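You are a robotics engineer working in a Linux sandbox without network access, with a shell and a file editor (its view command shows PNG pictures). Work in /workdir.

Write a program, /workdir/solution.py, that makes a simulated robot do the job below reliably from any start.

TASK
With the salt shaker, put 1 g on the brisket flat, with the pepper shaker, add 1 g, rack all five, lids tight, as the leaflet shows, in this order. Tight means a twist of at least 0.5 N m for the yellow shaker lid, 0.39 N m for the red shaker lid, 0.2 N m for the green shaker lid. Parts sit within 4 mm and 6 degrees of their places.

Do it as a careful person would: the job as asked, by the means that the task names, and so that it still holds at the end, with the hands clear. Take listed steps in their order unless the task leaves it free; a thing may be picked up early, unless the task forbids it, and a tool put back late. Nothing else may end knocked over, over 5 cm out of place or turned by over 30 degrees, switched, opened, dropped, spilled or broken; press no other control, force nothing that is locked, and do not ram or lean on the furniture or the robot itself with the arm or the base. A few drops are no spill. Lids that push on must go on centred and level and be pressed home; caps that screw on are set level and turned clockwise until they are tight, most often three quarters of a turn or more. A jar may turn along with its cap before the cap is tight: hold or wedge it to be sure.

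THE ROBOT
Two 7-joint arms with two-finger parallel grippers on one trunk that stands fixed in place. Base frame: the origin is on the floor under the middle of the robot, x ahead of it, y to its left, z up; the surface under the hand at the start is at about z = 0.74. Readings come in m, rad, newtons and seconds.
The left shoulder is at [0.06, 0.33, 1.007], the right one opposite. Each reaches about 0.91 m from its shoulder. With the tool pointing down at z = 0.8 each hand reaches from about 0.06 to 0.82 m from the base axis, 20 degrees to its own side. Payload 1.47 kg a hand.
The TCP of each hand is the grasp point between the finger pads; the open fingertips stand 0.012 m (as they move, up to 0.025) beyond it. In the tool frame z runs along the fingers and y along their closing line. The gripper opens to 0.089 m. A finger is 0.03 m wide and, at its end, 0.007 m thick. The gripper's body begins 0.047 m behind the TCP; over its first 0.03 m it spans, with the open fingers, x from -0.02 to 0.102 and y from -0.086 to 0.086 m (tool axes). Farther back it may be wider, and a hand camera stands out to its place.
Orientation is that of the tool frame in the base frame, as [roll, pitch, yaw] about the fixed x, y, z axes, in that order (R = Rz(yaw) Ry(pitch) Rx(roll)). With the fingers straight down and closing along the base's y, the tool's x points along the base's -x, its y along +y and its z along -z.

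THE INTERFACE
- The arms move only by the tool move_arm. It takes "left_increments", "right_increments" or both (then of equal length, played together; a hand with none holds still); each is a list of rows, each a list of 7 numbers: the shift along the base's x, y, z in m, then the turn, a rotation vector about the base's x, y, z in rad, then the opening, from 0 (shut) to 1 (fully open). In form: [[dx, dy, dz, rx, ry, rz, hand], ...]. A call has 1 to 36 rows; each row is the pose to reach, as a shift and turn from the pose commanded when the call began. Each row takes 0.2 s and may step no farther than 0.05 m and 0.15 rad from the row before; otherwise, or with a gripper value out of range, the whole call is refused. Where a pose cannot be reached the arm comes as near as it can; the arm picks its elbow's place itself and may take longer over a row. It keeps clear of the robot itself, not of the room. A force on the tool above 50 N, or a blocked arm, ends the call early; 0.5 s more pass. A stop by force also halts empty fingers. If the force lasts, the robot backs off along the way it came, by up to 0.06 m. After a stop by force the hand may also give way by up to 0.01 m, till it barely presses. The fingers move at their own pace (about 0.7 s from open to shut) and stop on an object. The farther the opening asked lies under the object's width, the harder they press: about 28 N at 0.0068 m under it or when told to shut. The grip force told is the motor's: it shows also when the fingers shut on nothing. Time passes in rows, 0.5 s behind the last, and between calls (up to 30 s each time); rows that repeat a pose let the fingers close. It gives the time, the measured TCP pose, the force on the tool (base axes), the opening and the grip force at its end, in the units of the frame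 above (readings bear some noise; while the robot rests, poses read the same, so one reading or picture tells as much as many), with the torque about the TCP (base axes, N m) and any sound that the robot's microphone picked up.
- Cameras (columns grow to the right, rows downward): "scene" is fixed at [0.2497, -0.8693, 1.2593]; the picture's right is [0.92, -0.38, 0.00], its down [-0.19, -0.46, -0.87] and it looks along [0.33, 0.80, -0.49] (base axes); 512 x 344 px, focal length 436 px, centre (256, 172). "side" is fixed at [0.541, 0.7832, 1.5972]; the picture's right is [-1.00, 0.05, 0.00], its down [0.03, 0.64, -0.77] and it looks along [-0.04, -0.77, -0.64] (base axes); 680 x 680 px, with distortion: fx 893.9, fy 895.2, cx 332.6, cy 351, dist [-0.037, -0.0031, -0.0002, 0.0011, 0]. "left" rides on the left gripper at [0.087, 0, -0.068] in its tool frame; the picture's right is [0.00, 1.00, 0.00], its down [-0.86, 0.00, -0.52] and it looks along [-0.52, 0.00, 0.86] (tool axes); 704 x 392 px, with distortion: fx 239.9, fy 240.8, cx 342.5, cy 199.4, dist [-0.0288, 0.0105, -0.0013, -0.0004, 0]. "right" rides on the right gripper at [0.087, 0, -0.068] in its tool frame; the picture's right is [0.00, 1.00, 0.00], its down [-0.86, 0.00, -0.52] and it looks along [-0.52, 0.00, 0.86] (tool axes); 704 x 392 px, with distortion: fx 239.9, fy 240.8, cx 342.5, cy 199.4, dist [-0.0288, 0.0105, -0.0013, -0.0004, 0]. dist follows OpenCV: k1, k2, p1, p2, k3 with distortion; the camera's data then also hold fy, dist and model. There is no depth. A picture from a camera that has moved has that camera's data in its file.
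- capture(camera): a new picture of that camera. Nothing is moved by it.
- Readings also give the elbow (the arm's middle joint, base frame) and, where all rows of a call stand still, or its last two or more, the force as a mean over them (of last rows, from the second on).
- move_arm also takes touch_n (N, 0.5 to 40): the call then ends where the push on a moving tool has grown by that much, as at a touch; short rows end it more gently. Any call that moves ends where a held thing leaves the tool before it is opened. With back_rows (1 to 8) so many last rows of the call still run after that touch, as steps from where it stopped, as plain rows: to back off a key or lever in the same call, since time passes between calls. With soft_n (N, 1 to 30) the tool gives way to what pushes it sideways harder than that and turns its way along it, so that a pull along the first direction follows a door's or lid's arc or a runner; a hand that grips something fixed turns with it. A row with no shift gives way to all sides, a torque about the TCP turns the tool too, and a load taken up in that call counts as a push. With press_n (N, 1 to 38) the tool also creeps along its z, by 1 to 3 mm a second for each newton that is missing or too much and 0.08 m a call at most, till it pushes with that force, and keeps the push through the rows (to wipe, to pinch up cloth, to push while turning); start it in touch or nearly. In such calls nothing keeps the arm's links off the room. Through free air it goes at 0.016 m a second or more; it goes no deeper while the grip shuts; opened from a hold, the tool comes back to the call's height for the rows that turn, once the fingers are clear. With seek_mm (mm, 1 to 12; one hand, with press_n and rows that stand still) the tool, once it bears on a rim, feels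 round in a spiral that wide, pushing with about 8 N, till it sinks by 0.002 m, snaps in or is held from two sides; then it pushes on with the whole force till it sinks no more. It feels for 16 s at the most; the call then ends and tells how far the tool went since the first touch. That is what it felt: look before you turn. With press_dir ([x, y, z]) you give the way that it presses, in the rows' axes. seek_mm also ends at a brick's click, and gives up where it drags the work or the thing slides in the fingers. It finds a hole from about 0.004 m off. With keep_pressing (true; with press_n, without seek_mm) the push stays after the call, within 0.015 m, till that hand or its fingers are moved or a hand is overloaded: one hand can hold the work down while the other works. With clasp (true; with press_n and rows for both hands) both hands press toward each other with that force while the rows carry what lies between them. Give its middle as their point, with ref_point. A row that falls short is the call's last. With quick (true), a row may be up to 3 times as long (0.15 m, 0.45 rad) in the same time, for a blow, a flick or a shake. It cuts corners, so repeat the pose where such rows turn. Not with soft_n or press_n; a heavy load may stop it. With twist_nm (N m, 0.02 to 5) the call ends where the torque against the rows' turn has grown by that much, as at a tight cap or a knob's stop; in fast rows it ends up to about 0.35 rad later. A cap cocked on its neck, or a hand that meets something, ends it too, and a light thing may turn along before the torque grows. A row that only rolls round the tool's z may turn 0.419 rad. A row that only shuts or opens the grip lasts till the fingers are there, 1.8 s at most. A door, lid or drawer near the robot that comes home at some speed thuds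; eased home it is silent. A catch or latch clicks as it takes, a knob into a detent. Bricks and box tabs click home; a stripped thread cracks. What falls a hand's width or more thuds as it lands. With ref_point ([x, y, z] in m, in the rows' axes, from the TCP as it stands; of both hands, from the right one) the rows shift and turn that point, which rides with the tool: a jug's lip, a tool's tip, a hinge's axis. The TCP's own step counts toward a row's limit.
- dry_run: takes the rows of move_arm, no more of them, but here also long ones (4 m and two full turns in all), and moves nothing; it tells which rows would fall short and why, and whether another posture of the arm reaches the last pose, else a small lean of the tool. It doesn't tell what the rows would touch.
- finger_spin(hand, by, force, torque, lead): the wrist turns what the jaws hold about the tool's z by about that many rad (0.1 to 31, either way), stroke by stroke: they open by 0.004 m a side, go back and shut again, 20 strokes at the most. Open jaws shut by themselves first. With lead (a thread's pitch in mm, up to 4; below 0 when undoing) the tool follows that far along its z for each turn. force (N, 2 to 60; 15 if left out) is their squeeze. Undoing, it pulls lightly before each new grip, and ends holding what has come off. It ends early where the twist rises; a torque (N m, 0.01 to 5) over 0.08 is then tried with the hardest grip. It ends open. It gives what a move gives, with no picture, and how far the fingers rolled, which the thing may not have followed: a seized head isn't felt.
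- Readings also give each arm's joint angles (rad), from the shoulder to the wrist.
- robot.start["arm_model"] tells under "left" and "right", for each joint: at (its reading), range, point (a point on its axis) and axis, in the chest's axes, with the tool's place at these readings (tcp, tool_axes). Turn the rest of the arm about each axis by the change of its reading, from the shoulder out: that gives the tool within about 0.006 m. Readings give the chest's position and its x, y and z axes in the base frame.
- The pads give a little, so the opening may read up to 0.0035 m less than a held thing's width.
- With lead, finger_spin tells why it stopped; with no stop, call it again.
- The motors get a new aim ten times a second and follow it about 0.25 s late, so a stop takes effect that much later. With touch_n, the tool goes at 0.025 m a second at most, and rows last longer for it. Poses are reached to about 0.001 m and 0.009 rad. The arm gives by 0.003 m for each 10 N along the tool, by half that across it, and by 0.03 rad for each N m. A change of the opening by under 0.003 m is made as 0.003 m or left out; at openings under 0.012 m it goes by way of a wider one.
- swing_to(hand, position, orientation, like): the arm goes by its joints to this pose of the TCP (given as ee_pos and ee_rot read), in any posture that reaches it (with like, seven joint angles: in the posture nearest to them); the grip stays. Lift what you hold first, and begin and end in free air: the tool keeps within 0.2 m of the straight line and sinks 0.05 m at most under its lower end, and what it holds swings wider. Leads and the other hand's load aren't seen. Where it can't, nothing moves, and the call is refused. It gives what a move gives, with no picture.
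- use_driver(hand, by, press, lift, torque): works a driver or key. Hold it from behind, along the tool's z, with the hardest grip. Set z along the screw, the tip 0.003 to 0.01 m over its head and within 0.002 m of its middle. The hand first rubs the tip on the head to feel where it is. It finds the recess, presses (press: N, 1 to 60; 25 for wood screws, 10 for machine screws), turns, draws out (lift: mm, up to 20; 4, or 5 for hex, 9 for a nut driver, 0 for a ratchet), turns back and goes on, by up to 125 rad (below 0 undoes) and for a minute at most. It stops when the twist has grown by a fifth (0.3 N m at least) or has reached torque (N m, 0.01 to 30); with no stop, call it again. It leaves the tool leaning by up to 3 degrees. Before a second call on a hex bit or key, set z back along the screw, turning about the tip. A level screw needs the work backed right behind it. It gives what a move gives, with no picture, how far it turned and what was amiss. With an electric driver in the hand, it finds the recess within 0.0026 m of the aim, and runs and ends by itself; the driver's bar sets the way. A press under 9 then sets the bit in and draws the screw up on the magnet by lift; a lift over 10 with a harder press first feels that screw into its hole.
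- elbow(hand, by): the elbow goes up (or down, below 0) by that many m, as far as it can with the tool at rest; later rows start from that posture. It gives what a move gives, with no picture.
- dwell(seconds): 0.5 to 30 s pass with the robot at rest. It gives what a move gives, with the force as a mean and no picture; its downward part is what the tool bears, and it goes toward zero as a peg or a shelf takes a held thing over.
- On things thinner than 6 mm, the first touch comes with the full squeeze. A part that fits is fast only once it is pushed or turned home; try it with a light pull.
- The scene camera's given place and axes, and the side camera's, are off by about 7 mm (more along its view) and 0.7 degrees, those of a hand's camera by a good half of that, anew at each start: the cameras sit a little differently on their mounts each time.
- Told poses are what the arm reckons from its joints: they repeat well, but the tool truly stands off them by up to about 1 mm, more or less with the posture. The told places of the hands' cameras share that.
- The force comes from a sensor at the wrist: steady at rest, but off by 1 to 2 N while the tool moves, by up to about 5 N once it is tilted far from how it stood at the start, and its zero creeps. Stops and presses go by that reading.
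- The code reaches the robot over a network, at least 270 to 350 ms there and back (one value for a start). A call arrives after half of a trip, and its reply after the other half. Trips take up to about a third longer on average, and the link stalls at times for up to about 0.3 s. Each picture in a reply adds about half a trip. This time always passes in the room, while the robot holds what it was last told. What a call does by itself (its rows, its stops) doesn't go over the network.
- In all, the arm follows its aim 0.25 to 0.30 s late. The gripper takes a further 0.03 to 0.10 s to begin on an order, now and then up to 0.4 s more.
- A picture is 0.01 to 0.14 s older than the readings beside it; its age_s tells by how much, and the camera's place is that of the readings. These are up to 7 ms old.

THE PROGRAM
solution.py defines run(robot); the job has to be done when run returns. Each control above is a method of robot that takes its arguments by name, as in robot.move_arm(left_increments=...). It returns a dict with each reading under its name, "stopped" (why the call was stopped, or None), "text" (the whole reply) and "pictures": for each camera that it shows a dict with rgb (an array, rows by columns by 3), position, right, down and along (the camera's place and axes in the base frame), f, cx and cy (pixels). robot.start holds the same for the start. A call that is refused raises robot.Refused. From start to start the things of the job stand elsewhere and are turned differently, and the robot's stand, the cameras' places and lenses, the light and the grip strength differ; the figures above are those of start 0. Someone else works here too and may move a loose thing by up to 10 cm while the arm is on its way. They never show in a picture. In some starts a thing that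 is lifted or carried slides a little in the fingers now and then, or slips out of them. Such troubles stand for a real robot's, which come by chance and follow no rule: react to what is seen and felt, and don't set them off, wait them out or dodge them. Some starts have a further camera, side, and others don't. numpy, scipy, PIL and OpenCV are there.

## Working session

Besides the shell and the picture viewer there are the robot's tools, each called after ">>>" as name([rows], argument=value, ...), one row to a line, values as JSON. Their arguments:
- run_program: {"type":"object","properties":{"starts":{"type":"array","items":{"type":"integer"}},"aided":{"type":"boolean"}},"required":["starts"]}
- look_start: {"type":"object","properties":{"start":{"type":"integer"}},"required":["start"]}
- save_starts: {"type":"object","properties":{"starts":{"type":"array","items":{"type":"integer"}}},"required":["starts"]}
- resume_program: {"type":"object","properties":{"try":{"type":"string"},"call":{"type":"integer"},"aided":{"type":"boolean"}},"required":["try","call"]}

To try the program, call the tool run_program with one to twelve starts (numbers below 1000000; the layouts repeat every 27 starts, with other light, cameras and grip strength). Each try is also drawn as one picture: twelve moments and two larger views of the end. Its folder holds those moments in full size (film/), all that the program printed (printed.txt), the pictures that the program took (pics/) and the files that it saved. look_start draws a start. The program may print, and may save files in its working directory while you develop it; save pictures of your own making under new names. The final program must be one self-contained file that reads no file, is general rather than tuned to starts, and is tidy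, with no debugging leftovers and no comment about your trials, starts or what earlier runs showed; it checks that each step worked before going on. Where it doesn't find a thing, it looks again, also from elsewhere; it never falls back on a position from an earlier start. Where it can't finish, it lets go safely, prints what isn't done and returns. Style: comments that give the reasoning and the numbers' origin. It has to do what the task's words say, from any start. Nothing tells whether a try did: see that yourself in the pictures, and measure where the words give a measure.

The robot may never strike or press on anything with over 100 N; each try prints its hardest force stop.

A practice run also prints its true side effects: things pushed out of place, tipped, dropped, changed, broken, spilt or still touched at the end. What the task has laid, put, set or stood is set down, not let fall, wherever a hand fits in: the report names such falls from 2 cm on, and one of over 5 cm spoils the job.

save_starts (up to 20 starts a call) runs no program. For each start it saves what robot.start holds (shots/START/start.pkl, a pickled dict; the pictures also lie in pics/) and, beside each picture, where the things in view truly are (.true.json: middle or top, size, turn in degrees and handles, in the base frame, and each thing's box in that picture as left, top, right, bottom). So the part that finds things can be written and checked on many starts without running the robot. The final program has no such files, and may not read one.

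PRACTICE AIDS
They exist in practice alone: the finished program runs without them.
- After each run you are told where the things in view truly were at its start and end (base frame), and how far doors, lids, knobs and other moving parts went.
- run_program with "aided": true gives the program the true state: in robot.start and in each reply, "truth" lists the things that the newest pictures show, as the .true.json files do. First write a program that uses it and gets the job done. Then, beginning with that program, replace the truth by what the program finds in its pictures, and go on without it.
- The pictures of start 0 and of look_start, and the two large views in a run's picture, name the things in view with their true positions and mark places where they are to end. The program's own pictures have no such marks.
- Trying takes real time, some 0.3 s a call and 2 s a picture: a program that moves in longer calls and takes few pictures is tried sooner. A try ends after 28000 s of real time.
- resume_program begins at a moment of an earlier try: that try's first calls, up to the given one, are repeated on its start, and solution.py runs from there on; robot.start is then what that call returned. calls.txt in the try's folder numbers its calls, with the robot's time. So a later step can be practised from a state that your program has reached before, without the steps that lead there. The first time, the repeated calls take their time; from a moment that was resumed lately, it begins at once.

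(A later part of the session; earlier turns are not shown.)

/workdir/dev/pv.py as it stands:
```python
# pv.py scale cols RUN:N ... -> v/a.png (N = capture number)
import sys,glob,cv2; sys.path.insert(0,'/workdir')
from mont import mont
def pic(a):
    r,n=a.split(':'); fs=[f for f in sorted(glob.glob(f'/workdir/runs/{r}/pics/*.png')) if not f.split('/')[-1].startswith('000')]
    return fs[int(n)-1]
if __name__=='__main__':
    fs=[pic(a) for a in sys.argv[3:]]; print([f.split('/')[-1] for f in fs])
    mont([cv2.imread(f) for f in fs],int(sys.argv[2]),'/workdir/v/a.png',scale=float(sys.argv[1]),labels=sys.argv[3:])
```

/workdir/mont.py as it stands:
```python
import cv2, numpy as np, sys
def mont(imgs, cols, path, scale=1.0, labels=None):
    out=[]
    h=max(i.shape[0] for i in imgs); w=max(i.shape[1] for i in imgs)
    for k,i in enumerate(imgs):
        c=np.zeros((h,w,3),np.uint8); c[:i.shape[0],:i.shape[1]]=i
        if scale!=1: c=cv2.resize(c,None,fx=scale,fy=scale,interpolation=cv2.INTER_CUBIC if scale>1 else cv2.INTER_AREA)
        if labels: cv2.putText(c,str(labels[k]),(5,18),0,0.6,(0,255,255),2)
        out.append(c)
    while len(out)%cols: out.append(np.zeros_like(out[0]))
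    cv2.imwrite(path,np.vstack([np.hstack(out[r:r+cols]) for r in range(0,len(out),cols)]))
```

View /workdir/v/a.png

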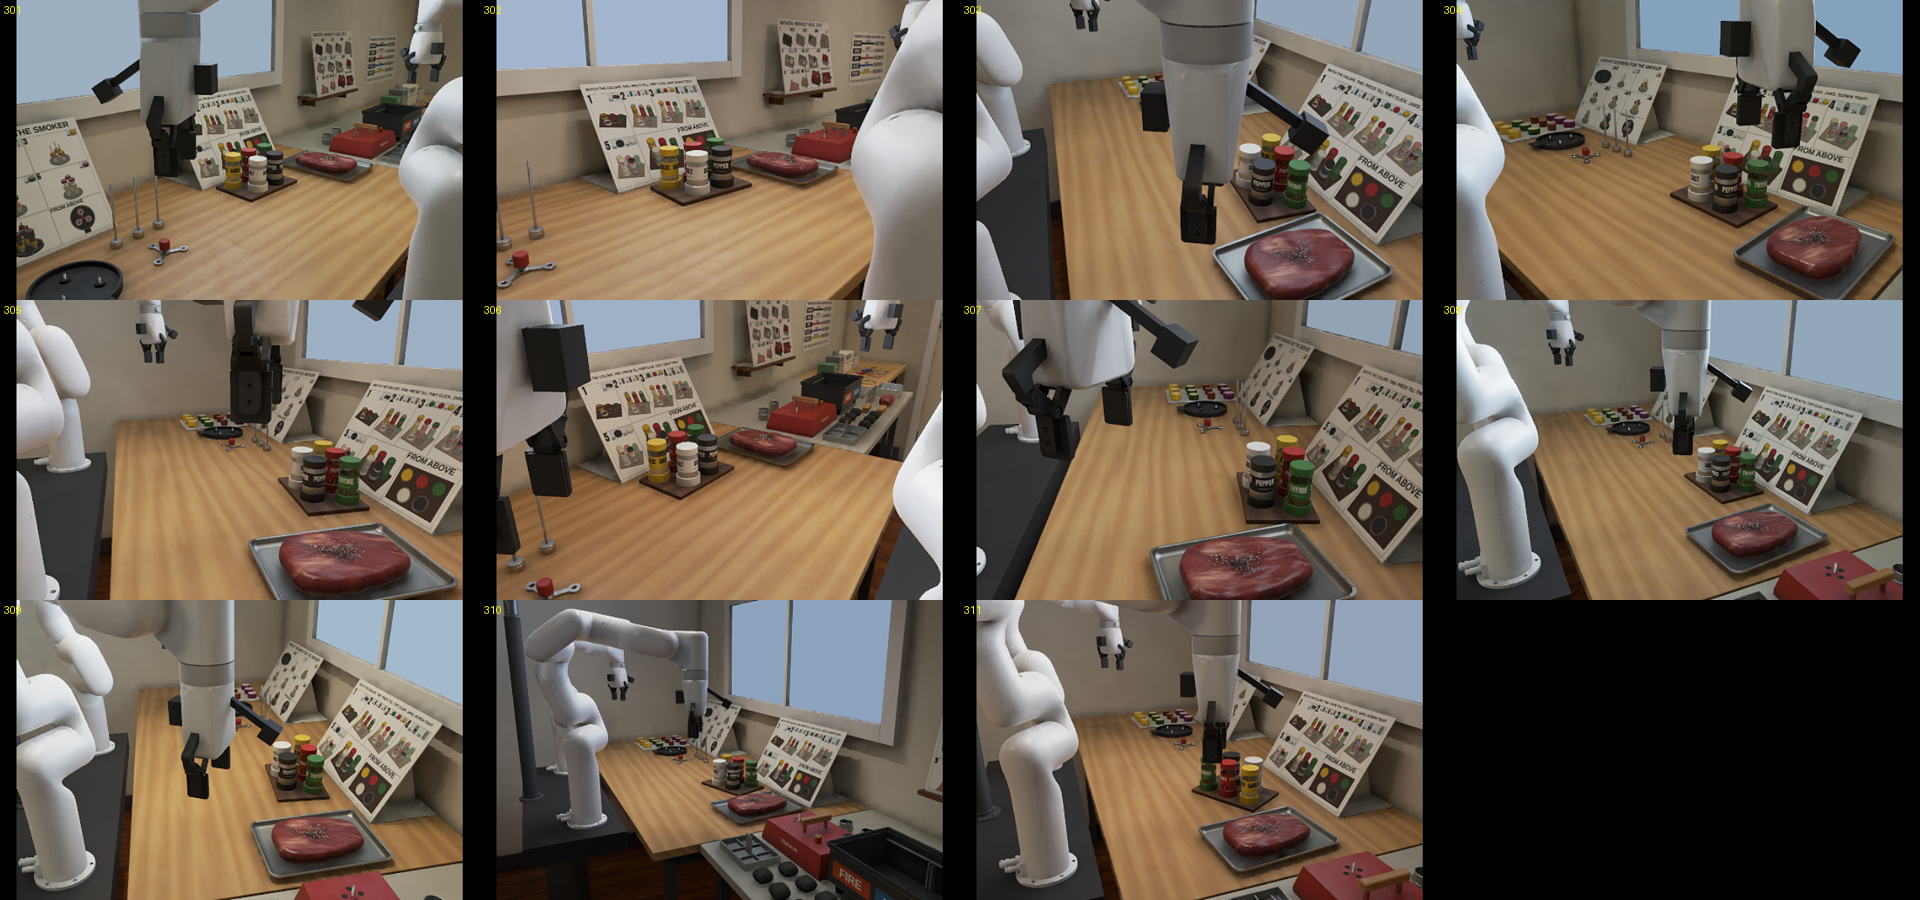

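```bash
cd /workdir && grep -n "def find_lying" -A95 src/p1_vision.py; grep -n "class Thing" -A75 src/p0_head.py
```

```text
339:def find_lying(views, shaker, others, allowed):
340-    """The top of a shaker that lies on an allowed part of the bench, and its sieve's azimuth; or None."""
341-    masks = [np.float32(view.clear_above(BENCH, others) > 0) for view in views]
342-    cues = [lying_cues(view, shaker.colour) * mask[..., None] for view, mask in zip(views, masks)]
343-    pattern, weights = lying_pattern(shaker)
344-
345-    def seen_at(points):
346-        """The cues at a grid of points, as a mean over the pictures that show them."""
347-        pixels = [view.pixels(points) for view in views]
348-        count = sum(View.sample(mask, p) for mask, p in zip(masks, pixels))
349-        return sum(View.sample(cue, p) for cue, p in zip(cues, pixels)) / (count + 0.5)[..., None]
350-
351-    def best_of(middle, shifts, azimuths):
352-        tries = [(middle + (dx, dy, 0), azimuth) for dx, dy, azimuth in product(shifts, shifts, azimuths)]
353-        points = np.array([place + pattern @ turn(azimuth * UP).T for place, azimuth in tries])
354-        scores = np.sum(seen_at(points) * weights, (1, 2))
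355-        return scores.max(), *tries[np.argmax(scores)]
356-
357-    # The label shows from all sides, so patches of its colour tell where to try the whole shape.
358-    patches = allowed * cv2.GaussianBlur(seen_at(COARSE.at(BENCH + 1.7 * shaker.radius))[..., 0], (0, 0), 2.0)
359-    peaks = np.argwhere((patches == cv2.dilate(patches, np.ones((7, 7), np.uint8))) & (patches > 0.2))
360-    rough = [best_of(at_height(COARSE.xy[tuple(peak)], BENCH + shaker.radius), np.arange(-2, 3) * 0.007,
361-                     np.arange(24) * 15 * DEG) for peak in peaks[np.argsort(-patches[tuple(peaks.T)])[:5]]]
362-    score, middle, azimuth = max(rough, key=lambda fit: fit[0] - 0.4 * length(fit[1] - shaker.top),
363-                                 default=(0.0, None, None))
364-    if score < 0.3:
365-        return None
366-    ends = []
367-    for end in (azimuth, azimuth + np.pi):
368-        place = best_of(middle, np.arange(-4, 5) * 0.007, [end])[1]
369-        score, place, end = best_of(place, np.arange(-3, 4) * 0.003, end + np.arange(-3, 4) * 4 * DEG)
370-        top = place + shaker.height / 2 * heading(end)
371-        ends.append((score + 2 * holes_at(views, masks, top, heading(end)), top, end))
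372-    return max(ends, key=lambda fit: fit[0])[1:]
373-
374-
375-def bare_bench(view):
376-    """Mask of the pixels that surely show the bench: smooth, wood-coloured, and part of a large patch."""
377-    rgb = cv2.GaussianBlur(view.rgb, (0, 0), 0.8)
378-    r, g, b = np.moveaxis(rgb, -1, 0)
379-    wood = (r > 60) & (g > 0.64 * r) & (g < 0.86 * r) & (b > 0.48 * g) & (b < 0.82 * g) & (view.clear > 0)
380-    if not wood.any():
381-        return np.uint8(wood)
382-    # Polished steel mirrors the wood's colour, but has sharper edges than its grain.
383-    rough = cv2.morphologyEx(np.log(rgb + 20), cv2.MORPH_GRADIENT, np.ones((3, 3), np.uint8)).max(-1)
384-    wood = np.uint8(wood & (rough < max(0.085, 2.5 * np.median(rough[wood]))))
385-    labels, _ = ndimage.label(cv2.erode(wood, cv2.getStructuringElement(cv2.MORPH_ELLIPSE, (5, 5))))
386-    return np.uint8((labels > 0) & (np.bincount(labels.ravel())[labels] > 2500))
387-
388-
389-def meat_sighting(view, mask):
390-    """Middle of the brisket's top, if the picture shows all of it."""
391-    pixels = view.pixels(FINE.at(MEAT_TOP - 0.005))
392-    r, g, b = np.moveaxis(cv2.GaussianBlur(view.sample(view.rgb, pixels), (0, 0), 1.5), -1, 0)
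393-    shown = np.pad(view.sample(mask, pixels)[4:-4, 4:-4], 4) > 0
394-    # Meat is redder than the caddy, and has less ochre in it than the bench and the floor.
395-    red = (r - g > 28) & (g - b < 0.35 * (r - g))
396-    # It has half as much green in it as red; the smoker's paint has under a third.
397-    meaty = cv2.morphologyEx(np.uint8(shown & red & (g > 0.39 * r)), cv2.MORPH_CLOSE, np.ones((5, 5), np.uint8))
398-    disc = cv2.getStructuringElement(cv2.MORPH_ELLIPSE, (17, 17))
399-    labels, count = ndimage.label(cv2.morphologyEx(np.uint8(ndimage.binary_fill_holes(meaty)), cv2.MORPH_OPEN, disc))
400-    for blob in (labels == k for k in range(1, count + 1)):
401-        # The flat is about 0.2 by 0.13 m with round corners, and the pan shows all round it.
402-        if 0.016 < blob.sum() * FINE.step ** 2 < 0.031:
403-            away = ndimage.distance_transform_edt(~blob) * FINE.step
404-            if np.mean((shown & ~red)[(away > 0.003) & (away < 0.01)]) > 0.88:
405-                return at_height(FINE.xy[blob].mean(0), MEAT_TOP)
406-    return None
407-
408-
409-def tone_of(view, meat):
410-    """By what share the brisket's middle, where the grains land, is lighter than the meat round it."""
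411-    def tone(radii):
412-        points = meat + np.concatenate([radius * spokes(int(8000 * radius)) for radius in radii])
413-        return np.log(view.sample(view.rgb, view.pixels(points)) + 10).mean()
414-
415-    return tone(np.arange(0.001, 0.03, 0.001)) - tone(np.arange(0.04, 0.05, 0.001))
416-
417-
46:class Thing:
47-    """A shaker, a lid or one of the caddy's rings: a cylinder, known by the middle of its top."""
48-    kind: str
49-    colour: str
50-    top: np.ndarray = None
51-    stood: np.ndarray = None  # its top when it was last picked up
52-    placed: bool = False  # a shaker in its ring, a lid on its shaker
53-    held: bool = False
54-    lying: float = None  # of a shaker that has fallen over: the azimuth that its sieve faces
55-
56-    def __post_init__(self):
57-        self.height, self.radius, self.face_radius = SIZES[self.kind][self.colour in TINS]
58-        self.name = f"{SPICE[self.colour] if self.kind == 'shaker' else self.colour} {self.kind}"
59-
60-    @property
61-    def faint(self):
62-        """Black against the dark caddy shows too poor an outline to be searched for."""
63-        return self.colour == "black" and (self.kind == "ring" or self.kind == "lid" and self.placed)
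64-
65-    @property
66-    def axis(self):
67-        return UP if self.lying is None else heading(self.lying)
68-
69-    def gap(self, points):
70-        """How far these points are from it; below 0 inside."""
71-        above = (points - self.top) @ self.axis
72-        return solid_gap(length(points - self.top - above[..., None] * self.axis) - self.radius,
73-                         np.maximum(above, -self.height - above))
74-
75-
76-class Trouble(Exception):
77-    """A step did not work; the message says what was seen or felt."""
78-
79-
80-class DeadEnd(Trouble):
81-    """Trouble that trying again would not mend."""
82-
83-
84-def turn(rotvec):
85-    return Rotation.from_rotvec(rotvec).as_matrix()
86-
87-
88-def rotvec_of(matrix):
89-    return Rotation.from_matrix(matrix).as_rotvec()
90-
91-
92-def length(v):
93-    return np.linalg.norm(v, axis=-1)
94-
95-
96-def unit(v):
97-    return v / np.maximum(length(v)[..., None], 1e-12)
98-
99-
100-def heading(azimuth):
101-    return np.array([np.cos(azimuth), np.sin(azimuth), 0.0])
102-
103-
104-def azimuth_of(v):
105-    return np.arctan2(v[..., 1], v[..., 0])
106-
107-
108-def wrap(angle):
109-    return (angle + np.pi) % (2 * np.pi) - np.pi
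110-
111-
112-def at_height(point, z):
113-    return np.array([point[0], point[1], z])
114-
115-
116-def solid_gap(beside, beyond):
117-    """Distance to a prism, from the distances to its wall and to its end."""
118-    return np.hypot(np.maximum(beside, 0), np.maximum(beyond, 0)) + np.minimum(np.maximum(beside, beyond), 0)
119-
120-
121-def posed(points, pose):
```

```bash
cd /workdir && cat dev/t_sv.py; cat runs/036_start300/calls.txt | sed -n 185,224p; cat runs/036_start300/pics/224_right.json | head -c 900
```

```text
exec(open('/workdir/dev/tb.py').read())
from pv import pic
import re
_ta=Scene._tell_apart
def surveys(run):
    L=open(f'runs/{run}/log.txt').read().split('\n'); cur=None; out=[]
    for l in L:
        if l.startswith('> survey'): cur=[]
        m=re.search(r'capture \w+ #(\d+)',l)
        if m and cur is not None: cur.append(int(m[1]))
        if 'take_in missing' in l and cur: out.append(list(cur)); cur=None
    return out
for d in [d for p in sys.argv[1:] for d in sorted(glob.glob('runs/'+p))]:
    run=d.split('/')[1]; S,T=states(run)
    for ns in surveys(run)[:3]:
        first=S[ns[0]]['caddy'] is None
        if first:
            sc=Scene(); views=[]; g={h:None for h in HANDS}
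            for n in ns:
                s=S[n]; v=View(picture(pic(f'{run}:{n}')),s['hand'],(np.array(s['pose'][0]),np.array(s['pose'][1])),s['width'],np.zeros(6),g[s['hand']]); g[s['hand']]=v.gains; views.append(v)
        else:
            sc=restore(run,S[ns[0]])[0]; views=[restore(run,S[n])[1] for n in ns]
        sc._map_room=lambda v: None; sc.find_meat=lambda v: True
        sv=[]
        def ta(self,shakers,views):
            r=_ta(self,shakers,views); sv.extend(f"{t.colour[0:2]}{len(tr)}/{score_of(tr,0.002):.1f}" for t,tr in r.items()); return r
        Scene._tell_apart=ta
        miss=sc.take_in(views)
        TT={k:v for n in ns for k,v in T.get(n,{}).items()}
        err={t.name:round(float(length((t.top-TT[t.kind,t.colour][0])*LEVEL))*1e3,1) for t in sc.parts() if (t.kind,t.colour) in TT and t.name not in miss}
        print(run,ns[0],miss,'maxerr',max(err.values(),default=None),' '.join(sv),{k:v for k,v in err.items() if v>3} or '',flush=True)
185 452.7 s swing_to
186 454.0 s move_arm
187 455.8 s swing_to
188 457.1 s move_arm
189 458.3 s move_arm
190 458.6 s capture
191 460.1 s move_arm
192 461.6 s swing_to
193 462.9 s move_arm
194 464.1 s move_arm
195 464.4 s capture
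196 465.9 s move_arm
197 467.3 s swing_to
198 468.6 s move_arm
199 469.9 s move_arm
200 470.1 s capture
201 472.7 s swing_to
202 474.7 s move_arm
203 475.1 s capture
204 477.0 s swing_to
205 478.3 s move_arm
206 478.6 s capture
207 481.7 s swing_to
208 483.0 s move_arm
209 483.3 s capture
210 488.1 s swing_to
211 489.3 s move_arm
212 489.6 s capture
213 498.9 s move_arm
214 501.6 s swing_to
215 502.9 s move_arm
216 504.7 s swing_to
217 505.9 s move_arm
218 506.3 s capture
219 509.1 s swing_to
220 511.1 s move_arm
221 511.4 s capture
222 513.2 s swing_to
223 514.5 s move_arm
224 514.8 s capture
{"position": [0.4598, -0.4004, 1.1324], "right": [0.0074, -1.0, -0.0079], "down": [-1.0, -0.0074, 0.0071], "along": [-0.0071, 0.0079, -1.0], "f": 239.9, "cx": 342.5, "cy": 199.4, "fy": 240.8, "dist": [-0.0288, 0.0105, -0.0013, -0.0004, 0], "model": "radial", "age_s": 0.124}
```

```bash
cd /workdir && cat src/p4_plan.py
```

```text
# ---------------------------------------------------------------- choosing how to hold and carry

HOVER = 0.965  # TCP height for travel: the fingertips pass over the skewers
CARRY = CADDY_FLOOR + 0.12  # a carried thing's foot passes 16 mm over the racked lids
ASIDE = 0.07  # from this far back the camera sees past what the hand holds
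PINCH = 0.016  # a thing's axis passes the pads this far behind their tips
PLAY = 0.012  # the fingers open this much wider than the thing
LYING_PLAY = 0.018  # and this much for a fallen shaker, whose place is known less well
AZIMUTH_STEP = 15 * DEG
LEANS = np.array([0, 15, 25, 35, 45, 52]) * DEG
SCREW_LEANS = LEANS[:4]
SIDE_LEANS = np.array([65, 55]) * DEG
# Holds on a lying shaker: the camera's side (degrees from the sieve), the lean, the pads' distance from the
# sieve.  To stand it up, the wrist has to be over the sieve's end, so that it ends up above the bench.
RIGHTING_HOLDS = [(0, -25, 0.045), (0, -25, 0.033), (0, -15, 0.04),
                  (180, 45, 0.045), (180, 45, 0.033), (180, 35, 0.033)]
TURNING_HOLDS = list(product((0, 180), (0, 25, -20, 40), (0.048, 0.03, 0.068)))

# A jar tilted by 14 degrees bears on both sides of its ring (4 mm of play, 22 mm deep).
WEDGE_TILT = 13 * DEG
WEDGE_TWIST = 57 * DEG
# The fingers must close along the tilt, or the lid works out of them; they start ahead of it.
WEDGE_LEAD = 18 * DEG

# A tin is tipped this far from upright, with the fingers this high: its sieve is then 0.1 m over the meat.
TIPPED_TILT = 145 * DEG
TIPPED_HEIGHT = MEAT_TOP + 0.14
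SIDE_DEPTH = 0.045  # for that it is pinched this far under its top, near its centre of mass


@dataclass(eq=False)
class Hold:
    """A way to hold an upright thing at some place, and to come and go."""
    arm: Arm
    thing: Thing
    lean: float
    azimuth: float
    grasp: np.ndarray
    retreat: float
    inserting: bool
    cost: float

    def pose(self, top, rise=0.0, back=0.0):
        axes = tool_axes(self.azimuth, self.lean)
        return top - axes @ self.grasp + rise * UP - back * heading(self.azimuth), axes

    def route(self, top):
        """Poses from the thing's place up to the travelling height."""
        seat = self.pose(top)
        over = CARRY - (top[2] - self.thing.height)
        hover = self.pose(top, max(over, HOVER - seat[0][2]), self.retreat)
        if self.inserting:
            return [seat, self.pose(top, over), self.pose(top, over, self.retreat), hover]
        tips = posed(hand_points(2 * self.thing.radius), seat)[:, 2].min()
        highest = top[2] + self.thing.radius * (self.thing.lying is not None)
        return [seat, self.pose(top, min(highest - tips, 0.045) + 0.014), hover]


def grasp_of(thing, lean, depth=0.018):
    """Where a thing's top is to sit in the tool frame; the pads pinch a shaker `depth` under it."""
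    if thing.kind == "lid":
        # The pads' lowest corner stays 2.5 mm over the bench, or reaches 3 mm under a lid on its jar.
        depth = thing.height - PINCH * np.cos(lean) - PAD_HALF * np.sin(lean) + (0.003 if thing.placed else -0.0025)
    return (fingertip(2 * thing.radius) - PINCH) * UP + depth * up_in_tool(lean)


def load_points(thing, grasp, lean):
    return cylinder_points(grasp, thing.radius, thing.height, up_in_tool(lean))


def tightness(gap):
    """Cost of passing something closely: nothing from 20 mm on, and forbidden under 2 mm."""
    return np.inf if gap < 0.002 else 5 * max(0.0, 1 - gap / 0.02) ** 2


def wedged(pose, top, way, tilt, twist):
    """The pose that holds a racked jar's lid once the jar is tilted that way and the lid twisted."""
    foot = at_height(top, CADDY_FLOOR)
    pose = spun(spun(pose, foot, -twist * UP), foot + 0.02 * way, tilt * np.cross(UP, way))
    return shifted(pose, -0.003 * way * tilt / WEDGE_TILT)  # the foot slides back to the ring's wall


def tipping(meat, lean, azimuth, sense):
    """Poses that roll a tin from upright to mouth down, with its stream aimed at the meat all along."""
    # The grains scatter 35 mm round a point 12 mm ahead of this aim and 10 mm to its side.
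    aim, poses = meat - 0.012 * heading(azimuth) + 0.010 * sense * heading(azimuth + np.pi / 2), []
    for share in np.linspace(0, 1, 31):
        axes = tool_axes(azimuth, lean + share * (TIPPED_TILT - 2 * lean)) @ turn(sense * share * np.pi * UP)
        height = HOVER + min(1.0, 1.5 * share) * (TIPPED_HEIGHT - HOVER)
        # The grains land 0.095 m along the tin's axis from the fingers.
        poses.append((at_height(aim - 0.095 * axes @ up_in_tool(lean), height), axes))
    return poses


class Planner:
    """Chooses hands, leans and paths that the arms reach and that pass clear of everything."""

    def __init__(self, scene, arms):
        self.scene, self.arms = scene, arms

    def gap(self, poses, points, ignore=()):
        return self.scene.clearance(np.concatenate([posed(points, pose) for pose in poses]), ignore)

    def holds(self, arm, thing, top, leans, inserting=False, depth=0.018, every=False):
        """The cheaper ways (or every way) for an arm to hold a thing with its top here."""
        radial = azimuth_of(top - arm.shoulder)
        holds = [Hold(arm, thing, lean, radial + k * AZIMUTH_STEP,
                      arm.grasp if arm.load is thing else grasp_of(thing, lean, depth), retreat, inserting,
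                      0.12 * abs(k) + 3 * retreat)
                 for lean in leans for k in range(-8, 9) for retreat in ((ASIDE,) if inserting else (0.0, ASIDE))]
        routes = [hold.route(top) for hold in holds]
        joints, reached = arm.chain.solve([pose for route in routes for pose in route])
        reached = reached.reshape(len(holds), -1).all(1)
        joints = joints.reshape(len(holds), -1, 7)
        ignore = (thing, self.scene.host_of(thing)) if inserting or thing.placed else (thing,)
        kept, best = [], dict.fromkeys(leans, np.inf)
        for k in sorted(np.flatnonzero(reached), key=lambda k: holds[k].cost):
            hold, route = holds[k], routes[k]
            # The wrist is 0.25 m behind the TCP and has to keep away from the trunk.
            if not every and hold.cost > best[hold.lean] + 0.5 or posed(-0.25 * UP, route[-1])[0] < 0.2:
                continue
            upper = route[1:2] + along(route[1:], 0.025, ROW_TWIST)
            hand = hand_points(2 * thing.radius + PLAY)
            gap = min(self.gap(between(route[1], route[0], 0.025, ROW_TWIST) + upper, hand, ignore),
                      self.gap(upper, load_points(thing, hold.grasp, hold.lean), ignore),
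                      self.scene.clearance(arm.chain.wrist_points(joints[k, 0]), ignore))
            elbow = joints[k, :, 3]
            hold.cost += tightness(gap) + 2 * max(0.0, 1.0 - elbow.min()) + 3 * max(0.0, elbow.max() - 2.6)
            if np.isfinite(hold.cost):
                kept.append(hold)
                best[hold.lean] = min(best[hold.lean], hold.cost)
        return sorted(kept, key=lambda hold: hold.cost)

    def carry(self, arm, load, start, end, ignore=()):
        """A path for a loaded hand: straight if that is clear, else higher or nearer the robot."""
        points = np.concatenate([hand_points(0.05), load])
        for shift in ((0, 0, 0), (0, 0, 0.06), (-0.08, 0, 0.06), (-0.16, 0, 0.0), (-0.16, 0, 0.06)):
            path = [shifted(start, shift), shifted(end, shift), end] if any(shift) else [end]
            poses = along([start] + path, 0.02, ROW_TWIST)
            needed = min(0.012, self.gap([start, end], points, ignore) - 0.002)
            if self.gap(poses, points, ignore) > needed and arm.chain.follows(poses[::2]):
                return path
        return None

    def transfer(self, thing, goal, inserting, busy):
        """The best hold to take a thing by so that the same hand can put it at the goal; or None."""
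        pairs = []
        for arm in self.arms:
            picks = self.holds(arm, thing, thing.top, LEANS)
            leans = sorted({pick.lean for pick in picks})
            places = self.holds(arm, thing, goal, leans, inserting) if leans else []
            # Upright holds are the surest, and a change of hands takes time.
            pairs += [(pick.cost + place.cost + 3 * pick.lean ** 2 + 0.5 * pick.lean + 0.4 * (arm is not busy)
                       + 0.2 * abs(pick.azimuth - place.azimuth), pick, place)
                      for pick, place in product(picks, places)
                      if pick.lean == place.lean and abs(pick.azimuth - place.azimuth) < 2.4]
        for _, pick, place in sorted(pairs, key=lambda pair: pair[0])[:12]:
            if self.carry(pick.arm, load_points(thing, pick.grasp, pick.lean), pick.route(thing.top)[-1],
                          place.route(goal)[-1], (thing,)):
                return pick
        return None

    def placing(self, arm, goal, inserting):
        """The best hold for the arm's load at the goal and the path to its hovering pose; or None."""
        now = azimuth_of(np.cross(UP, arm.pose[1][:, 1]))
        holds = self.holds(arm, arm.load, goal, [arm.lean], inserting)
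        for hold in sorted(holds, key=lambda hold: hold.cost + 0.2 * abs(wrap(hold.azimuth - now)))[:8]:
            route = hold.route(goal)
            path = self.carry(arm, load_points(arm.load, arm.grasp, arm.lean), arm.pose, route[-1])
            if path and arm.can_follow(path + route[::-1]):
                return hold, path
        return None

    def room_at(self, thing, spot):
        """The gap that would be left round a thing standing here."""
        return self.scene.clearance(at_height(spot, BENCH + 0.005)[None], (thing,)) - thing.radius

    def free_spots(self, thing, near):
        """Places for a thing's top where it would stand apart from all else, the near and roomy first."""
        spots = [np.array([x, y, BENCH + thing.height])
                 for x, y in product(np.arange(0.42, 0.70, 0.025), np.arange(-0.3, 0.31, 0.025))]
        rooms = [self.room_at(thing, spot) for spot in spots]
        costs = [length((spot - near) * LEVEL) + 8 * max(0.0, 0.04 - room) for spot, room in zip(spots, rooms)]
        return [spots[k] for k in np.argsort(costs) if rooms[k] > 0.015]

    def seasoning_arm(self):
        return min(self.arms, key=lambda arm: length(arm.shoulder - self.scene.meat))

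    def side_hold(self, tin, top):
        """The best hold on the side of a tin standing here from which it can be tipped; or None."""
        arm = self.seasoning_arm()
        holds = [hold for hold in self.holds(arm, tin, top, SIDE_LEANS, depth=SIDE_DEPTH, every=True)
                 if hold.cost < 3.2]
        holds.sort(key=lambda hold: hold.cost + 6 * (SIDE_LEANS[0] - hold.lean))
        return next((hold for hold in holds[:12]
                     if any(self.seasonings(arm, tin, hold.grasp, hold.lean, hold.route(top)[-1]))), None)

    def lying_holds(self, shaker, top, facing, kinds):
        """Holds of these kinds across a shaker that lies here with its sieve facing that way, the best first."""
        holds = []
        for arm, (side, lean, depth) in product(self.arms, kinds):
            azimuth, lean = facing + side * DEG, lean * DEG
            # With the axis 11 mm behind the tips, the pads' corners stay 4 mm over the bench.
            grasp = (fingertip(2 * shaker.radius) - 0.011) * UP + depth * heading(facing) @ tool_axes(azimuth, lean)
            hold = Hold(arm, shaker, lean, azimuth, grasp, 0.0, False, 0.0)
            hold.cost = self._lying_cost(hold, top)
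            holds.append(hold)
        return sorted((hold for hold in holds if np.isfinite(hold.cost)), key=lambda hold: hold.cost)

    def _lying_cost(self, hold, top):
        route = hold.route(top)
        cost = tightness(self.gap(route[:1] + along(route, 0.02, ROW_TWIST),
                                  hand_points(2 * hold.thing.radius + LYING_PLAY), (hold.thing,)))
        reached = np.isfinite(cost) and posed(-0.25 * UP, route[-1])[0] > 0.2 and hold.arm.chain.follows(route)
        return cost if reached else np.inf

    def turning(self, shaker):
        """How to lay a lying shaker so that it can then be stood up; or None.

        Gives the hold to take it by, the path to its new place, the route down, and its top and facing there.
        """
        picks = self.lying_holds(shaker, shaker.top, shaker.lying, TURNING_HOLDS)[:6]
        spots = self.free_spots(shaker, shaker.top)[:40:4] if picks else []
        for spot, swing in product(spots, DEG * np.array([0, 40, -40, 80, -80, 120, -120])):
            facing = shaker.lying + swing
            top = at_height(spot, shaker.top[2]) + shaker.height / 2 * heading(facing)
            body = cylinder_points(top, shaker.radius, shaker.height, heading(facing))
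            if self.scene.clearance(body, (shaker,)) < 0.015 or not any(
                    hold.cost < 1 for hold in self.lying_holds(shaker, top, facing, RIGHTING_HOLDS)):
                continue
            for pick in picks:
                place = replace(pick, azimuth=pick.azimuth + swing)
                route = place.route(top)
                path = np.isfinite(self._lying_cost(place, top)) and self.carry(
                    pick.arm, (body - route[0][0]) @ route[0][1], pick.route(shaker.top)[-1], route[-1], (shaker,))
                if path:
                    return pick, path, route, top, facing
        return None

    def seasonings(self, arm, tin, grasp, lean, start):
        """Ways to season from this pose: the path over the meat, and the poses that tip the tin there."""
        load = load_points(tin, grasp, lean)
        # Held across the arm's line, the wrist stays bent and has its half turn to give.
        side = np.sign(np.cross(start[0] - arm.shoulder, start[1][:, 2])[2])
        for across in (60, 45, 75, 90):
            azimuth = azimuth_of(self.scene.meat - arm.shoulder) + side * across * DEG
            poses = tipping(self.scene.meat, lean, azimuth, side)
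            if (self.gap(poses[::2], np.concatenate([hand_points(0.05), load]), (tin,)) > 0.015
                    and arm.chain.follows(poses[::3])):
                path = self.carry(arm, load, start, poses[0], (tin,))
                if path:
                    yield path, poses

    def screwing(self, lid):
        """How to screw a racked jar's lid down; or None.

        Gives the hold to wedge the jar by, the azimuths between which strokes can run, and
        the way to tilt the jar.
        """
        options = []
        for arm in self.arms:
            holds = self.holds(arm, lid, lid.top, SCREW_LEANS, every=True)
            for lean in SCREW_LEANS:
                fan = {round((hold.azimuth - holds[0].azimuth) / AZIMUTH_STEP): hold
                       for hold in holds[::-1] if hold.lean == lean}
                for (k, hold), side in product(fan.items(), (1, -1)):
                    low = high = k
                    while high - low < 10 and (low - 1 in fan or high + 1 in fan):
                        low, high = (low - 1, high) if low - 1 in fan and (k - low < 5 or high + 1 not in fan) else (
                            low, high + 1)
                    way = heading(hold.azimuth + side * np.pi / 2 - WEDGE_LEAD)
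                    # The wedging push meets the bench 0.08 m from the jar; the caddy must not tip.
                    support = sum(self.scene.beside_caddy(lid.top + way * np.arange(0.005, 0.09, 0.01)[:, None]) < 0)
                    if high - low >= 2 and support >= 5:
                        cost = 0.5 * hold.cost + 2.5 * lean + 0.4 * (9 - support) + 8 / (high - low)
                        options.append((cost, hold, (fan[high].azimuth, fan[low].azimuth), way))
        best, least = None, np.inf
        for cost, hold, span, way in sorted(options, key=lambda option: option[0]):
            if cost >= least:
                break
            poses = [wedged(hold.pose(lid.top), lid.top, way, tilt, twist)
                     for tilt in (0.0, 1.15 * WEDGE_TILT) for twist in np.linspace(0, WEDGE_TWIST, 4)]
            points = np.concatenate([hand_points(2 * lid.radius), load_points(lid, hold.grasp, hold.lean)])
            cost += tightness(self.gap(poses, points, (lid, self.scene.host_of(lid))))
            if cost < least and hold.arm.chain.solve(poses)[1].all():
                best, least = (hold, span, way), cost
        return best

    def can_swing(self, arm, pose):
        """Does the hand pass well clear of everything if the joints go straight to this pose?"""
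        joints = np.linspace(arm.reading("joint angles"), arm.chain.solve([pose])[0][0], 16)
        poses = list(zip(*arm.chain.forward(joints)[:2]))
        return self.scene.room is None or self.gap(poses, hand_points(FULL_OPEN)) > 0.025

    @staticmethod
    def viewpoint(arm, point, azimuths, distance, lean):
        """The first pose within reach that looks at a point along one of these azimuths; or None."""
        poses = [(at_height(point - distance * heading(azimuth), 1.0), tool_axes(azimuth, lean))
                 for azimuth in azimuths]
        return next((pose for pose, reached in zip(poses, arm.chain.solve(poses)[1]) if reached), None)
```

```bash
cd /workdir && cat dev/tb.py; sed -n 1,140p src/p1_vision.py; sed -n 296,338p src/p1_vision.py; grep -n "def view" -A16 src/p3_arm.py; ls runs/036_start300/pics | grep png | tail -26 | tr '\n' ' '
```

```text
exec(open('/workdir/dev/tl.py').read())
@lru_cache(maxsize=None)
def states(run):
    S={};T={}
    for l in open(f'runs/{run}/state.txt'):
        d=json.loads(l)
        if 'n' in d: S[d['n']]=d
        else: T[d['truth']]={(k,c):(np.array(p),t) for k,c,p,t in d['T']}
    return S,T
def restore(run,d):
    sc=Scene()
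    for k,c,top,placed,held,*ly in d['things']:
        t=sc.things[k,c]; t.top=None if top is None else np.array(top); t.placed=placed; t.held=held; t.lying=ly[0] if ly else None
    sc.mounts={h:np.array(v) for h,v in d['mounts'].items()}; sc.caddy=np.array(d['caddy']); sc.meat=np.array(d['meat'])
    v=View(picture(pic(f"{run}:{d['n']}")),d['hand'],(np.array(d['pose'][0]),np.array(d['pose'][1])),d['width'],sc.mounts[d['hand']],np.array(d['gains']))
    return sc,v
class A: pass
def cases(pattern):
    for d in sorted(glob.glob(f'runs/{pattern}')):
        run=d.split('/')[1]; S,T=states(run)
        for n,s in S.items():
            if s['load'] and n in T and tuple(s['load']) in T[n]:
                yield run,n,s,T[n][tuple(s['load'])]
def arm_of(sc,s):
    a=A(); a.load=sc.things[tuple(s['load'])]; a.pose=(np.array(s['pose'][0]),np.array(s['pose'][1])); a.lean=s['lean']; a.grasp=np.array(s['grasp']); return a
def data(pattern='023_*'):
    raw=None
    for run,n,s,(tt,tilt) in cases(pattern):
        S,T=states(run)
        if not (S.get(n-1) and S[n-1]['load']==s['load']): raw=np.array(s['grasp'])
        sc,v=restore(run,s); a=arm_of(sc,s)
        yield (run,n,sc,v,a,raw.copy(),tt,tilt,T[n],S.get(n+1))
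def survey_views(run,first,count,sc):
    out=[]
    for n in range(first,first+count):
        f=pic(f'{run}:{n}'); h='left' if 'left' in f else 'right'
        out.append(load(f,FULL_OPEN,sc.mounts[h],None))
    return out
def raw_views(run):
    S={};T={}
    for l in open(f'runs/{run}/state.txt'):
        d=json.loads(l)
        if 'n' in d: S[d['n']]=d
        elif 'raw' in d: T[d['raw']]=d['T']
    ns=sorted(T); sc=restore(run,S[ns[0]])[0]
    return sc,[restore(run,S[n])[1] for n in ns],{t['name']:t for n in ns for t in T[n]}
def crop(v,p,half=0.085,size=200):
    c=v.pixels(p); h=half*v.focal[0]/max((p-v.place)@v.axes[:,2],0.05); z=size/2/h
    return cv2.warpAffine(np.uint8(np.clip(v.rgb,0,255))[...,::-1],np.float32([[z,0,size/2-z*c[0]],[0,z,size/2-z*c[1]]]),(size,size),flags=cv2.INTER_CUBIC)
# ---------------------------------------------------------------- pictures

# Each picture is balanced so that the bench takes this colour; that removes the
# camera's cast and exposure.
WOOD = np.array([175.0, 130.0, 82.0])
# Channel mixes that are high on a thing and low on wood and on the caddy.  They are
# linear, so blur does not shift their edges.
MIX = {"red": (1.0, -1.0, 0.0), "green": (-1.0, 1.0, 0.0), "yellow": (0.0, 1.0, -1.0),
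       "white": (-0.65, 0.0, 1.0), "black": (-0.7, 0.0, 0.0), "light": (0.3, 0.3, 0.3)}


def shade_of(rgb, light=1.0):
    """Name of each balanced colour: one of COLOURS, or "" for wood and the rest.

    A sheen adds to all channels alike, so hues go by the channels' differences.
    """
    r, g, b = np.moveaxis(np.asarray(rgb, float), -1, 0)
    warm, ochre = r - g, g - b
    grey = (np.abs(warm) < 6 + 0.12 * r) & (ochre < 6 + 0.17 * r)
    return np.select([(warm < -2 - 0.08 * g) & (ochre > 3), (warm > 12 + 0.22 * r) & (ochre < 0.45 * warm),
                      (ochre > 1.6 * warm) & (ochre > 10 + 0.25 * r), grey & (r < 0.75 * light * WOOD[0]), grey],
                     ["green", "red", "yellow", "black", "white"], "")


class View:
    """One picture of a hand camera, with the geometry to go between pixels and space."""

    def __init__(self, picture, hand, pose, width, mount, usual_gains):
        self.hand = hand
        self.told_place = np.array(picture["position"], float)
        self.told_axes = Rotation.from_matrix(
            np.column_stack([picture[k] for k in ("right", "down", "along")])).as_matrix()
        self.focal = np.array([picture["f"], picture.get("fy", picture["f"])])
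        self.middle = np.array([picture["cx"], picture["cy"]])
        self.dist = np.array(picture.get("dist", np.zeros(5)), float)
        self.mount(mount)
        raw = picture["rgb"].astype(np.float32)
        self.clear = np.zeros(raw.shape[:2], np.uint8)
        self.clear[3:-12, 3:-3] = 1  # the palm shows along the lower border
        for (low, high), side in product(finger_boxes(width)[:4], (1, -1)):
            self.hide(self.clear, posed(box_points(low, high, 1.0) * (1, side, 1), pose), 6)
        self.gains = self._wood_gains(raw, usual_gains)
        self.rgb = raw * np.float32(self.gains)

    def mount(self, error):
        """Allow for the camera's seat on its mount: a shift and a turn in its own axes."""
        self.place = self.told_place + self.told_axes @ error[:3]
        self.axes = self.told_axes @ turn(error[3:])
        self.top_views = {}

    def _wood_gains(self, raw, usual):
        sample = raw[::4, ::4][self.clear[::4, ::4] > 0] + 1.0
        r, g, b = sample.T
        brown = (r > 70) & (r < 250) & (g > 0.58 * r) & (g < 0.92 * r) & (b > 0.42 * g) & (b < 0.80 * g)
        if brown.mean() < 0.12 and usual is not None:
            return usual
        return WOOD / np.median(sample[brown] if brown.any() else sample, axis=0)

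    def pixels(self, points):
        local = (points - self.place) @ self.axes
        depth = np.maximum(local[..., 2], 1e-3)
        x, y = local[..., 0] / depth, local[..., 1] / depth
        k1, k2, p1, p2, k3 = self.dist
        r2 = np.minimum(x * x + y * y, 4.0)
        radial = 1 + r2 * (k1 + r2 * (k2 + r2 * k3))
        bent = np.stack([x * radial + 2 * p1 * x * y + p2 * (r2 + 2 * x * x),
                         y * radial + p1 * (r2 + 2 * y * y) + 2 * p2 * x * y], -1)
        return np.clip(bent * self.focal + self.middle, -9999, 9999)

    def hide(self, mask, points, border):
        """Strike a convex body, and a border of so many pixels, from a mask."""
        if np.min((points - self.place) @ self.axes[:, 2]) > 0.005:
            hull = cv2.convexHull(self.pixels(points).astype(np.int32))
            cv2.fillConvexPoly(mask, hull, 0)
            cv2.polylines(mask, [hull], True, 0, 2 * border)

    def clear_above(self, z, things):
        """Mask of what is hidden neither by the fingers nor by the things' parts above height z."""
        mask = self.clear.copy()
        for thing in things:
            points = cylinder_points(thing.top, thing.radius, thing.height, thing.axis)
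            if points[:, 2].max() > z + 0.005:
                self.hide(mask, np.maximum(points, (-np.inf, -np.inf, z)), 3)
        return mask

    @staticmethod
    def sample(image, pixels):
        """Values of an image at a row or grid of pixels; 0 outside the picture."""
        grid = np.float32(pixels if pixels.ndim == 3 else pixels[None])
        values = cv2.remap(image, grid[..., 0], grid[..., 1], cv2.INTER_LINEAR)
        return values if pixels.ndim == 3 else values[0]

    def top_view(self, z):
        """The picture laid onto the level plane at height z."""
        if z not in self.top_views:
            self.top_views[z] = self.sample(self.rgb, self.pixels(FINE.at(z)))
        return self.top_views[z]

    def colours(self, points, mask):
        """Balanced colours at those of the points that the mask leaves in view."""
        pixels = self.pixels(points)
        return self.sample(self.rgb, pixels)[self.sample(mask, pixels) > 0]

    def edges(self, points, outward, axis, mixes, reach):
        """Look across an outline, `reach` pixels to both sides, for where its colour ends.

        Gives the edge pixels, the outline's normals, and which points had an edge.
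        """
        start = self.pixels(points)
        normal = unit((self.pixels(points + 1e-3 * np.cross(axis, outward)) - start)[:, ::-1] * (1, -1))
        normal *= np.sign(np.sum(normal * (self.pixels(points + 1e-3 * outward) - start), 1))[:, None]
        steps = np.arange(-reach - 2.0, reach + 2.01, 0.25)
        profile = np.sum(self.sample(self.rgb, start[:, None] + steps[:, None] * normal[:, None])
                         * mixes[:, None], -1)
        fall = -4 * ndimage.gaussian_filter1d(profile, 3.0, axis=1, order=1, mode="nearest")[:, 7:-7]
        steps = steps[7:-7]
        best = np.clip(np.argmax(fall * np.exp(-0.25 * (steps / reach) ** 2), 1), 1, len(steps) - 2)
        before, peak, after = (fall[np.arange(len(best)), best + k] for k in (-1, 0, 1))
        bend = np.minimum(before - 2 * peak + after, -1e-6)
        offset = steps[best] + 0.25 * np.clip(0.5 * (before - after) / bend, -2, 2)
        # 2.5 grey levels a pixel is above the wood's grain and the camera's noise.
        return start + offset[:, None] * normal, normal, (peak > 2.5) & (np.abs(offset) < reach)


def outline_of(view, thing, top, axis):
    """The edges of a thing that show cleanly: offsets from its top, their outward sense, their mixes."""
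    outward = spokes(48, axis)
    offsets = thing.face_radius * outward
    mixes = np.tile(MIX["white" if thing.kind == "shaker" else thing.colour], (len(outward), 1))
    towards = view.place - top
    near = outward @ towards > thing.radius
    wall_shows = (length(view.pixels(top + offsets - thing.height * axis) - view.pixels(top + offsets))
                  * np.abs(outward @ unit(towards - axis * (towards @ axis)))) > 2.5
    keep = np.ones(len(outward), bool)
    if thing.kind == "ring":
        # No wall shows outside the rim's far half, nor inside its near half.  The black
        # ring's rim is as grey as the caddy, so there the edges to its darker walls serve.
        inner = ~near if thing.colour == "black" else near
        offsets[inner] -= RING_WALL * outward[inner]
        outward[inner] *= -1
    points = np.array([shaker.top + shaker.radius * way - depth * UP for way in spokes(36)
                       if way @ unit(towards) > 0.6 for depth in np.linspace(0.04, 0.06, 5)])
    shades = shade_of(view.colours(points, mask), 0.6)  # walls get less light than the bench
    return np.array([np.sum(shades == colour) for colour in COLOURS]) / len(points)


def lying_pattern(shaker):
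    """Points on and round a shaker that lies with its middle at the origin and its sieve towards +x.

    Gives them with the weights that each lends to the cues: its label's colour, any colour but the wood's.
    """
    half, radius, points, weights = shaker.height / 2, shaker.radius, [], []
    for x, y in product(np.linspace(-1, 1, 14) * (half - 0.004), np.array([-0.65, 0.0, 0.65]) * radius):
        colour = 2.0 if LABEL[0] < half - x < LABEL[1] else -0.5
        if shaker.colour == "red" and half - x > LABEL[0]:
            colour = 0.8  # the paprika is as red as its label
        clear_glass = shaker.colour in JARS and half - x < LABEL[0]
        points += [(x, y, np.sqrt(radius ** 2 - y * y)), (x, np.sign(y) * (radius + 0.009), 0.0) if y else
                   (np.sign(x) * (half + 0.014), 0.4 * x, 0.0)]
        weights += [(colour, 0.0 if clear_glass else 1.0), (-0.25, -0.5)]
    return np.array(points), np.array(weights) / len(points)


def lying_cues(view, colour):
    """Per pixel: whether it has this label's colour, and how unlike wood it is."""
    rgb = cv2.GaussianBlur(view.rgb, (0, 0), 1.0)
    hue = np.diff(np.log(rgb + 8), axis=-1) - np.diff(np.log(WOOD + 8))
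    return np.float32(np.dstack([shade_of(rgb, 0.8) == colour, np.clip(length(hue / (0.09, 0.18)) - 0.6, 0, 1)]))


def holes_at(views, masks, middle, axis):
    """How spotted an upright face is in the pictures that look at it; 0.04 (a plain one) if none does."""
    first = np.cross(UP, axis)
    points = middle + 0.02 * (DISC[:, :1] * first + DISC[:, 1:2] * UP)
    spotted, weights = [0.04], [0.02]
    for view, mask in zip(views, masks):
        bright, facing = view.colours(points, mask).sum(-1), unit(view.place - middle) @ axis
        if facing > 0.35 and len(bright) > 0.8 * len(points):
            spotted.append(np.percentile(np.abs(np.diff(bright)), 85) / (np.median(bright) + 60))
            weights.append(facing ** 2)
    return np.average(spotted, weights=weights)


93:    def view(self, mount, reply=None):
94-        picture = (reply or self.robot.capture(camera=self.hand))["pictures"][self.hand]
95-        view = View(picture, self.hand, self.pose, self.width, mount, self.gains)
96-        self.gains = view.gains if self.gains is None else 0.8 * self.gains + 0.2 * view.gains
97-        return view
98-
99-    def _increments(self, rows):
100-        increments, last = [], np.zeros(3)
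101-        for (position, axes), opening in rows:
102-            # Past half a turn the rotation vector has to grow on, not to jump to the other side.
103-            rotvec = rotvec_of(axes @ self.aim[1].T)
104-            last = min(rotvec, rotvec - 2 * np.pi * unit(rotvec), key=lambda v: length(v - last))
105-            increments.append(np.r_[position - self.aim[0], last, opening / FULL_OPEN].tolist())
106-        return {f"{self.hand}_increments": increments}
107-
108-    def _check_load(self):
109-        if self.load:
197_left.png 199_left.png 205_left.png 208_left.png 212_left.png 215_left.png 218_left.png 224_right.png 230_right.png 235_right.png 238_right.png 241_right.png 244_right.png 248_right.png 254_left.png 257_left.png 261_left.png 264_left.png 267_left.png 273_right.png 278_right.png 284_right.png 287_right.png 290_right.png 293_right.png 296_right.png 
```

```bash
cd /workdir && cat dev/tl.py; cat dev/pv.py; python3 - <<'E'
from PIL import Image
fs=['205_left','208_left','212_left','215_left','218_left','254_left','257_left','261_left','264_left','267_left']
W=Image.new('RGB',(704*2,392*3))
for i,f in enumerate(['208_left','212_left','215_left','218_left','257_left','267_left']):
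    W.paste(Image.open(f'runs/036_start300/pics/{f}.png').convert('RGB'),((i%2)*704,(i//2)*392))
W.save('v/a.png')
E
```

```text
import sys,json,glob,time,os,pickle
sys.path.insert(0,'/workdir'); os.chdir('/workdir')
for f in sorted(glob.glob('src/p*.py')): exec(compile(open(f).read(),f,'exec'))
from lay import truth
from mont import mont
np.set_printoptions(precision=4,suppress=True,linewidth=180)
CAMERA_IN_TOOL = np.array([0.087, 0.0, -0.068])
CAMERA_AXES = np.array([[0.0, -0.8555, -0.5178], [1.0, 0.0, 0.0], [0.0, -0.5178, 0.8555]])
def picture(f):
    d=json.load(open(f[:-4]+'.json')); d['rgb']=cv2.imread(f)[...,::-1].copy(); return d
def load(f,opening=FULL_OPEN,mount=np.zeros(6),gains=None):
    d=picture(f); R=Rotation.from_matrix(np.column_stack([d[k] for k in ("right", "down", "along")])).as_matrix()@CAMERA_AXES.T
    pose=(np.array(d['position'])-R@CAMERA_IN_TOOL,R)
    v=View(d,'left' if 'left' in f else 'right',pose,opening,mount,gains); v.name=f; v.pose=pose; return v
def true_parts(s):
    T=truth(s%27); out={}
    t=T['spice caddy']; cad=np.array([*t['centre'][:2],np.radians(t['yaw'])])
    for c in COLOURS:
        out['lid',c]=np.array(T[c+' shaker lid']['centre'][:2]); out['shaker',c]=np.array(T[SPICE[c]+' shaker']['centre'][:2]); out['ring',c]=ring_top(cad,c)[:2]
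    out['caddy']=cad; out['meat']=np.array(T['brisket flat']['centre'][:2])
    return out
def room_picture(sc):
    solid=sc.room<0; h=np.where(solid.any(-1),(solid*np.arange(1,len(LEVELS)+1)).max(-1),0)
    im=cv2.applyColorMap(np.uint8(np.clip(h*10,0,255)),cv2.COLORMAP_JET); im[h==0]=230
    im=cv2.resize(im,None,fx=3,fy=3,interpolation=cv2.INTER_NEAREST)
    for t in sc.things.values():
        i,j=COARSE.cells(t.top); cv2.circle(im,(int(j*3+1),int(i*3+1)),int(t.radius/0.005*3),{'red':(0,0,255),'green':(0,160,0),'yellow':(0,200,255),'black':(0,0,0),'white':(150,150,150)}[t.colour],-1 if t.kind=='shaker' else 2 if t.kind=='lid' else 1)
    i,j=COARSE.cells(sc.meat); cv2.circle(im,(int(j*3),int(i*3)),6,(255,0,255),-1)
    return im[::-1,::-1].copy()
def report(sc,s):
    TP=true_parts(s)
    e=np.array([(t.top[:2]-TP[k])*1e3 for k,t in sc.things.items()])
    print(s,'mean err',e.mean(0).round(1),'worst',length(e).max().round(1),'meat',((sc.meat[:2]-TP['meat'])*1e3).round(),'yaw',(wrap(sc.caddy[2]-TP['caddy'][2])/DEG).round(1),'n',[len(t) for t in sc.tracks])
sys.path.insert(0,'/workdir/dev')
from pv import pic
def draw_fit(view,thing,top,axis=UP,mask=None,size=70,zoom=4,reach=3.0):
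    mask=view.clear if mask is None else mask
    c=view.pixels(top); half=int(max(size,1.6*length(view.pixels(top+thing.radius*spokes(8))-c).max())); zoom=max(1,int(round(size*zoom/half)))
    im=np.uint8(np.clip(view.rgb,0,255))[...,::-1]; M=np.float32([[zoom,0,zoom*(half-c[0])],[0,zoom,zoom*(half-c[1])]])
    im=cv2.warpAffine(im,M,(2*half*zoom,2*half*zoom),flags=cv2.INTER_CUBIC); P=lambda p:tuple(np.rint(M@[*p,1]).astype(int))
    offsets,outward,mixes=outline_of(view,thing,top,axis)
    if len(offsets):
        edge,normal,found=view.edges(top+offsets,outward,axis,mixes,reach); vis=view.sample(mask,view.pixels(top+offsets))>0
        for p,e,f,v in zip(view.pixels(top+offsets),edge,found,vis):
            cv2.circle(im,P(p),1,(255,0,0) if v else (128,128,128),-1)
            if f and v: cv2.circle(im,P(e),2,(0,255,0) if length(e-p)<1 else (0,0,255),1)
    return cv2.resize(im,(2*size*4,2*size*4),interpolation=cv2.INTER_AREA)
# pv.py scale cols RUN:N ... -> v/a.png (N = capture number)
import sys,glob,cv2; sys.path.insert(0,'/workdir')
from mont import mont
def pic(a):
    r,n=a.split(':'); fs=[f for f in sorted(glob.glob(f'/workdir/runs/{r}/pics/*.png')) if not f.split('/')[-1].startswith('000')]
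    return fs[int(n)-1]
if __name__=='__main__':
    fs=[pic(a) for a in sys.argv[3:]]; print([f.split('/')[-1] for f in fs])
    mont([cv2.imread(f) for f in fs],int(sys.argv[2]),'/workdir/v/a.png',scale=float(sys.argv[1]),labels=sys.argv[3:])
```

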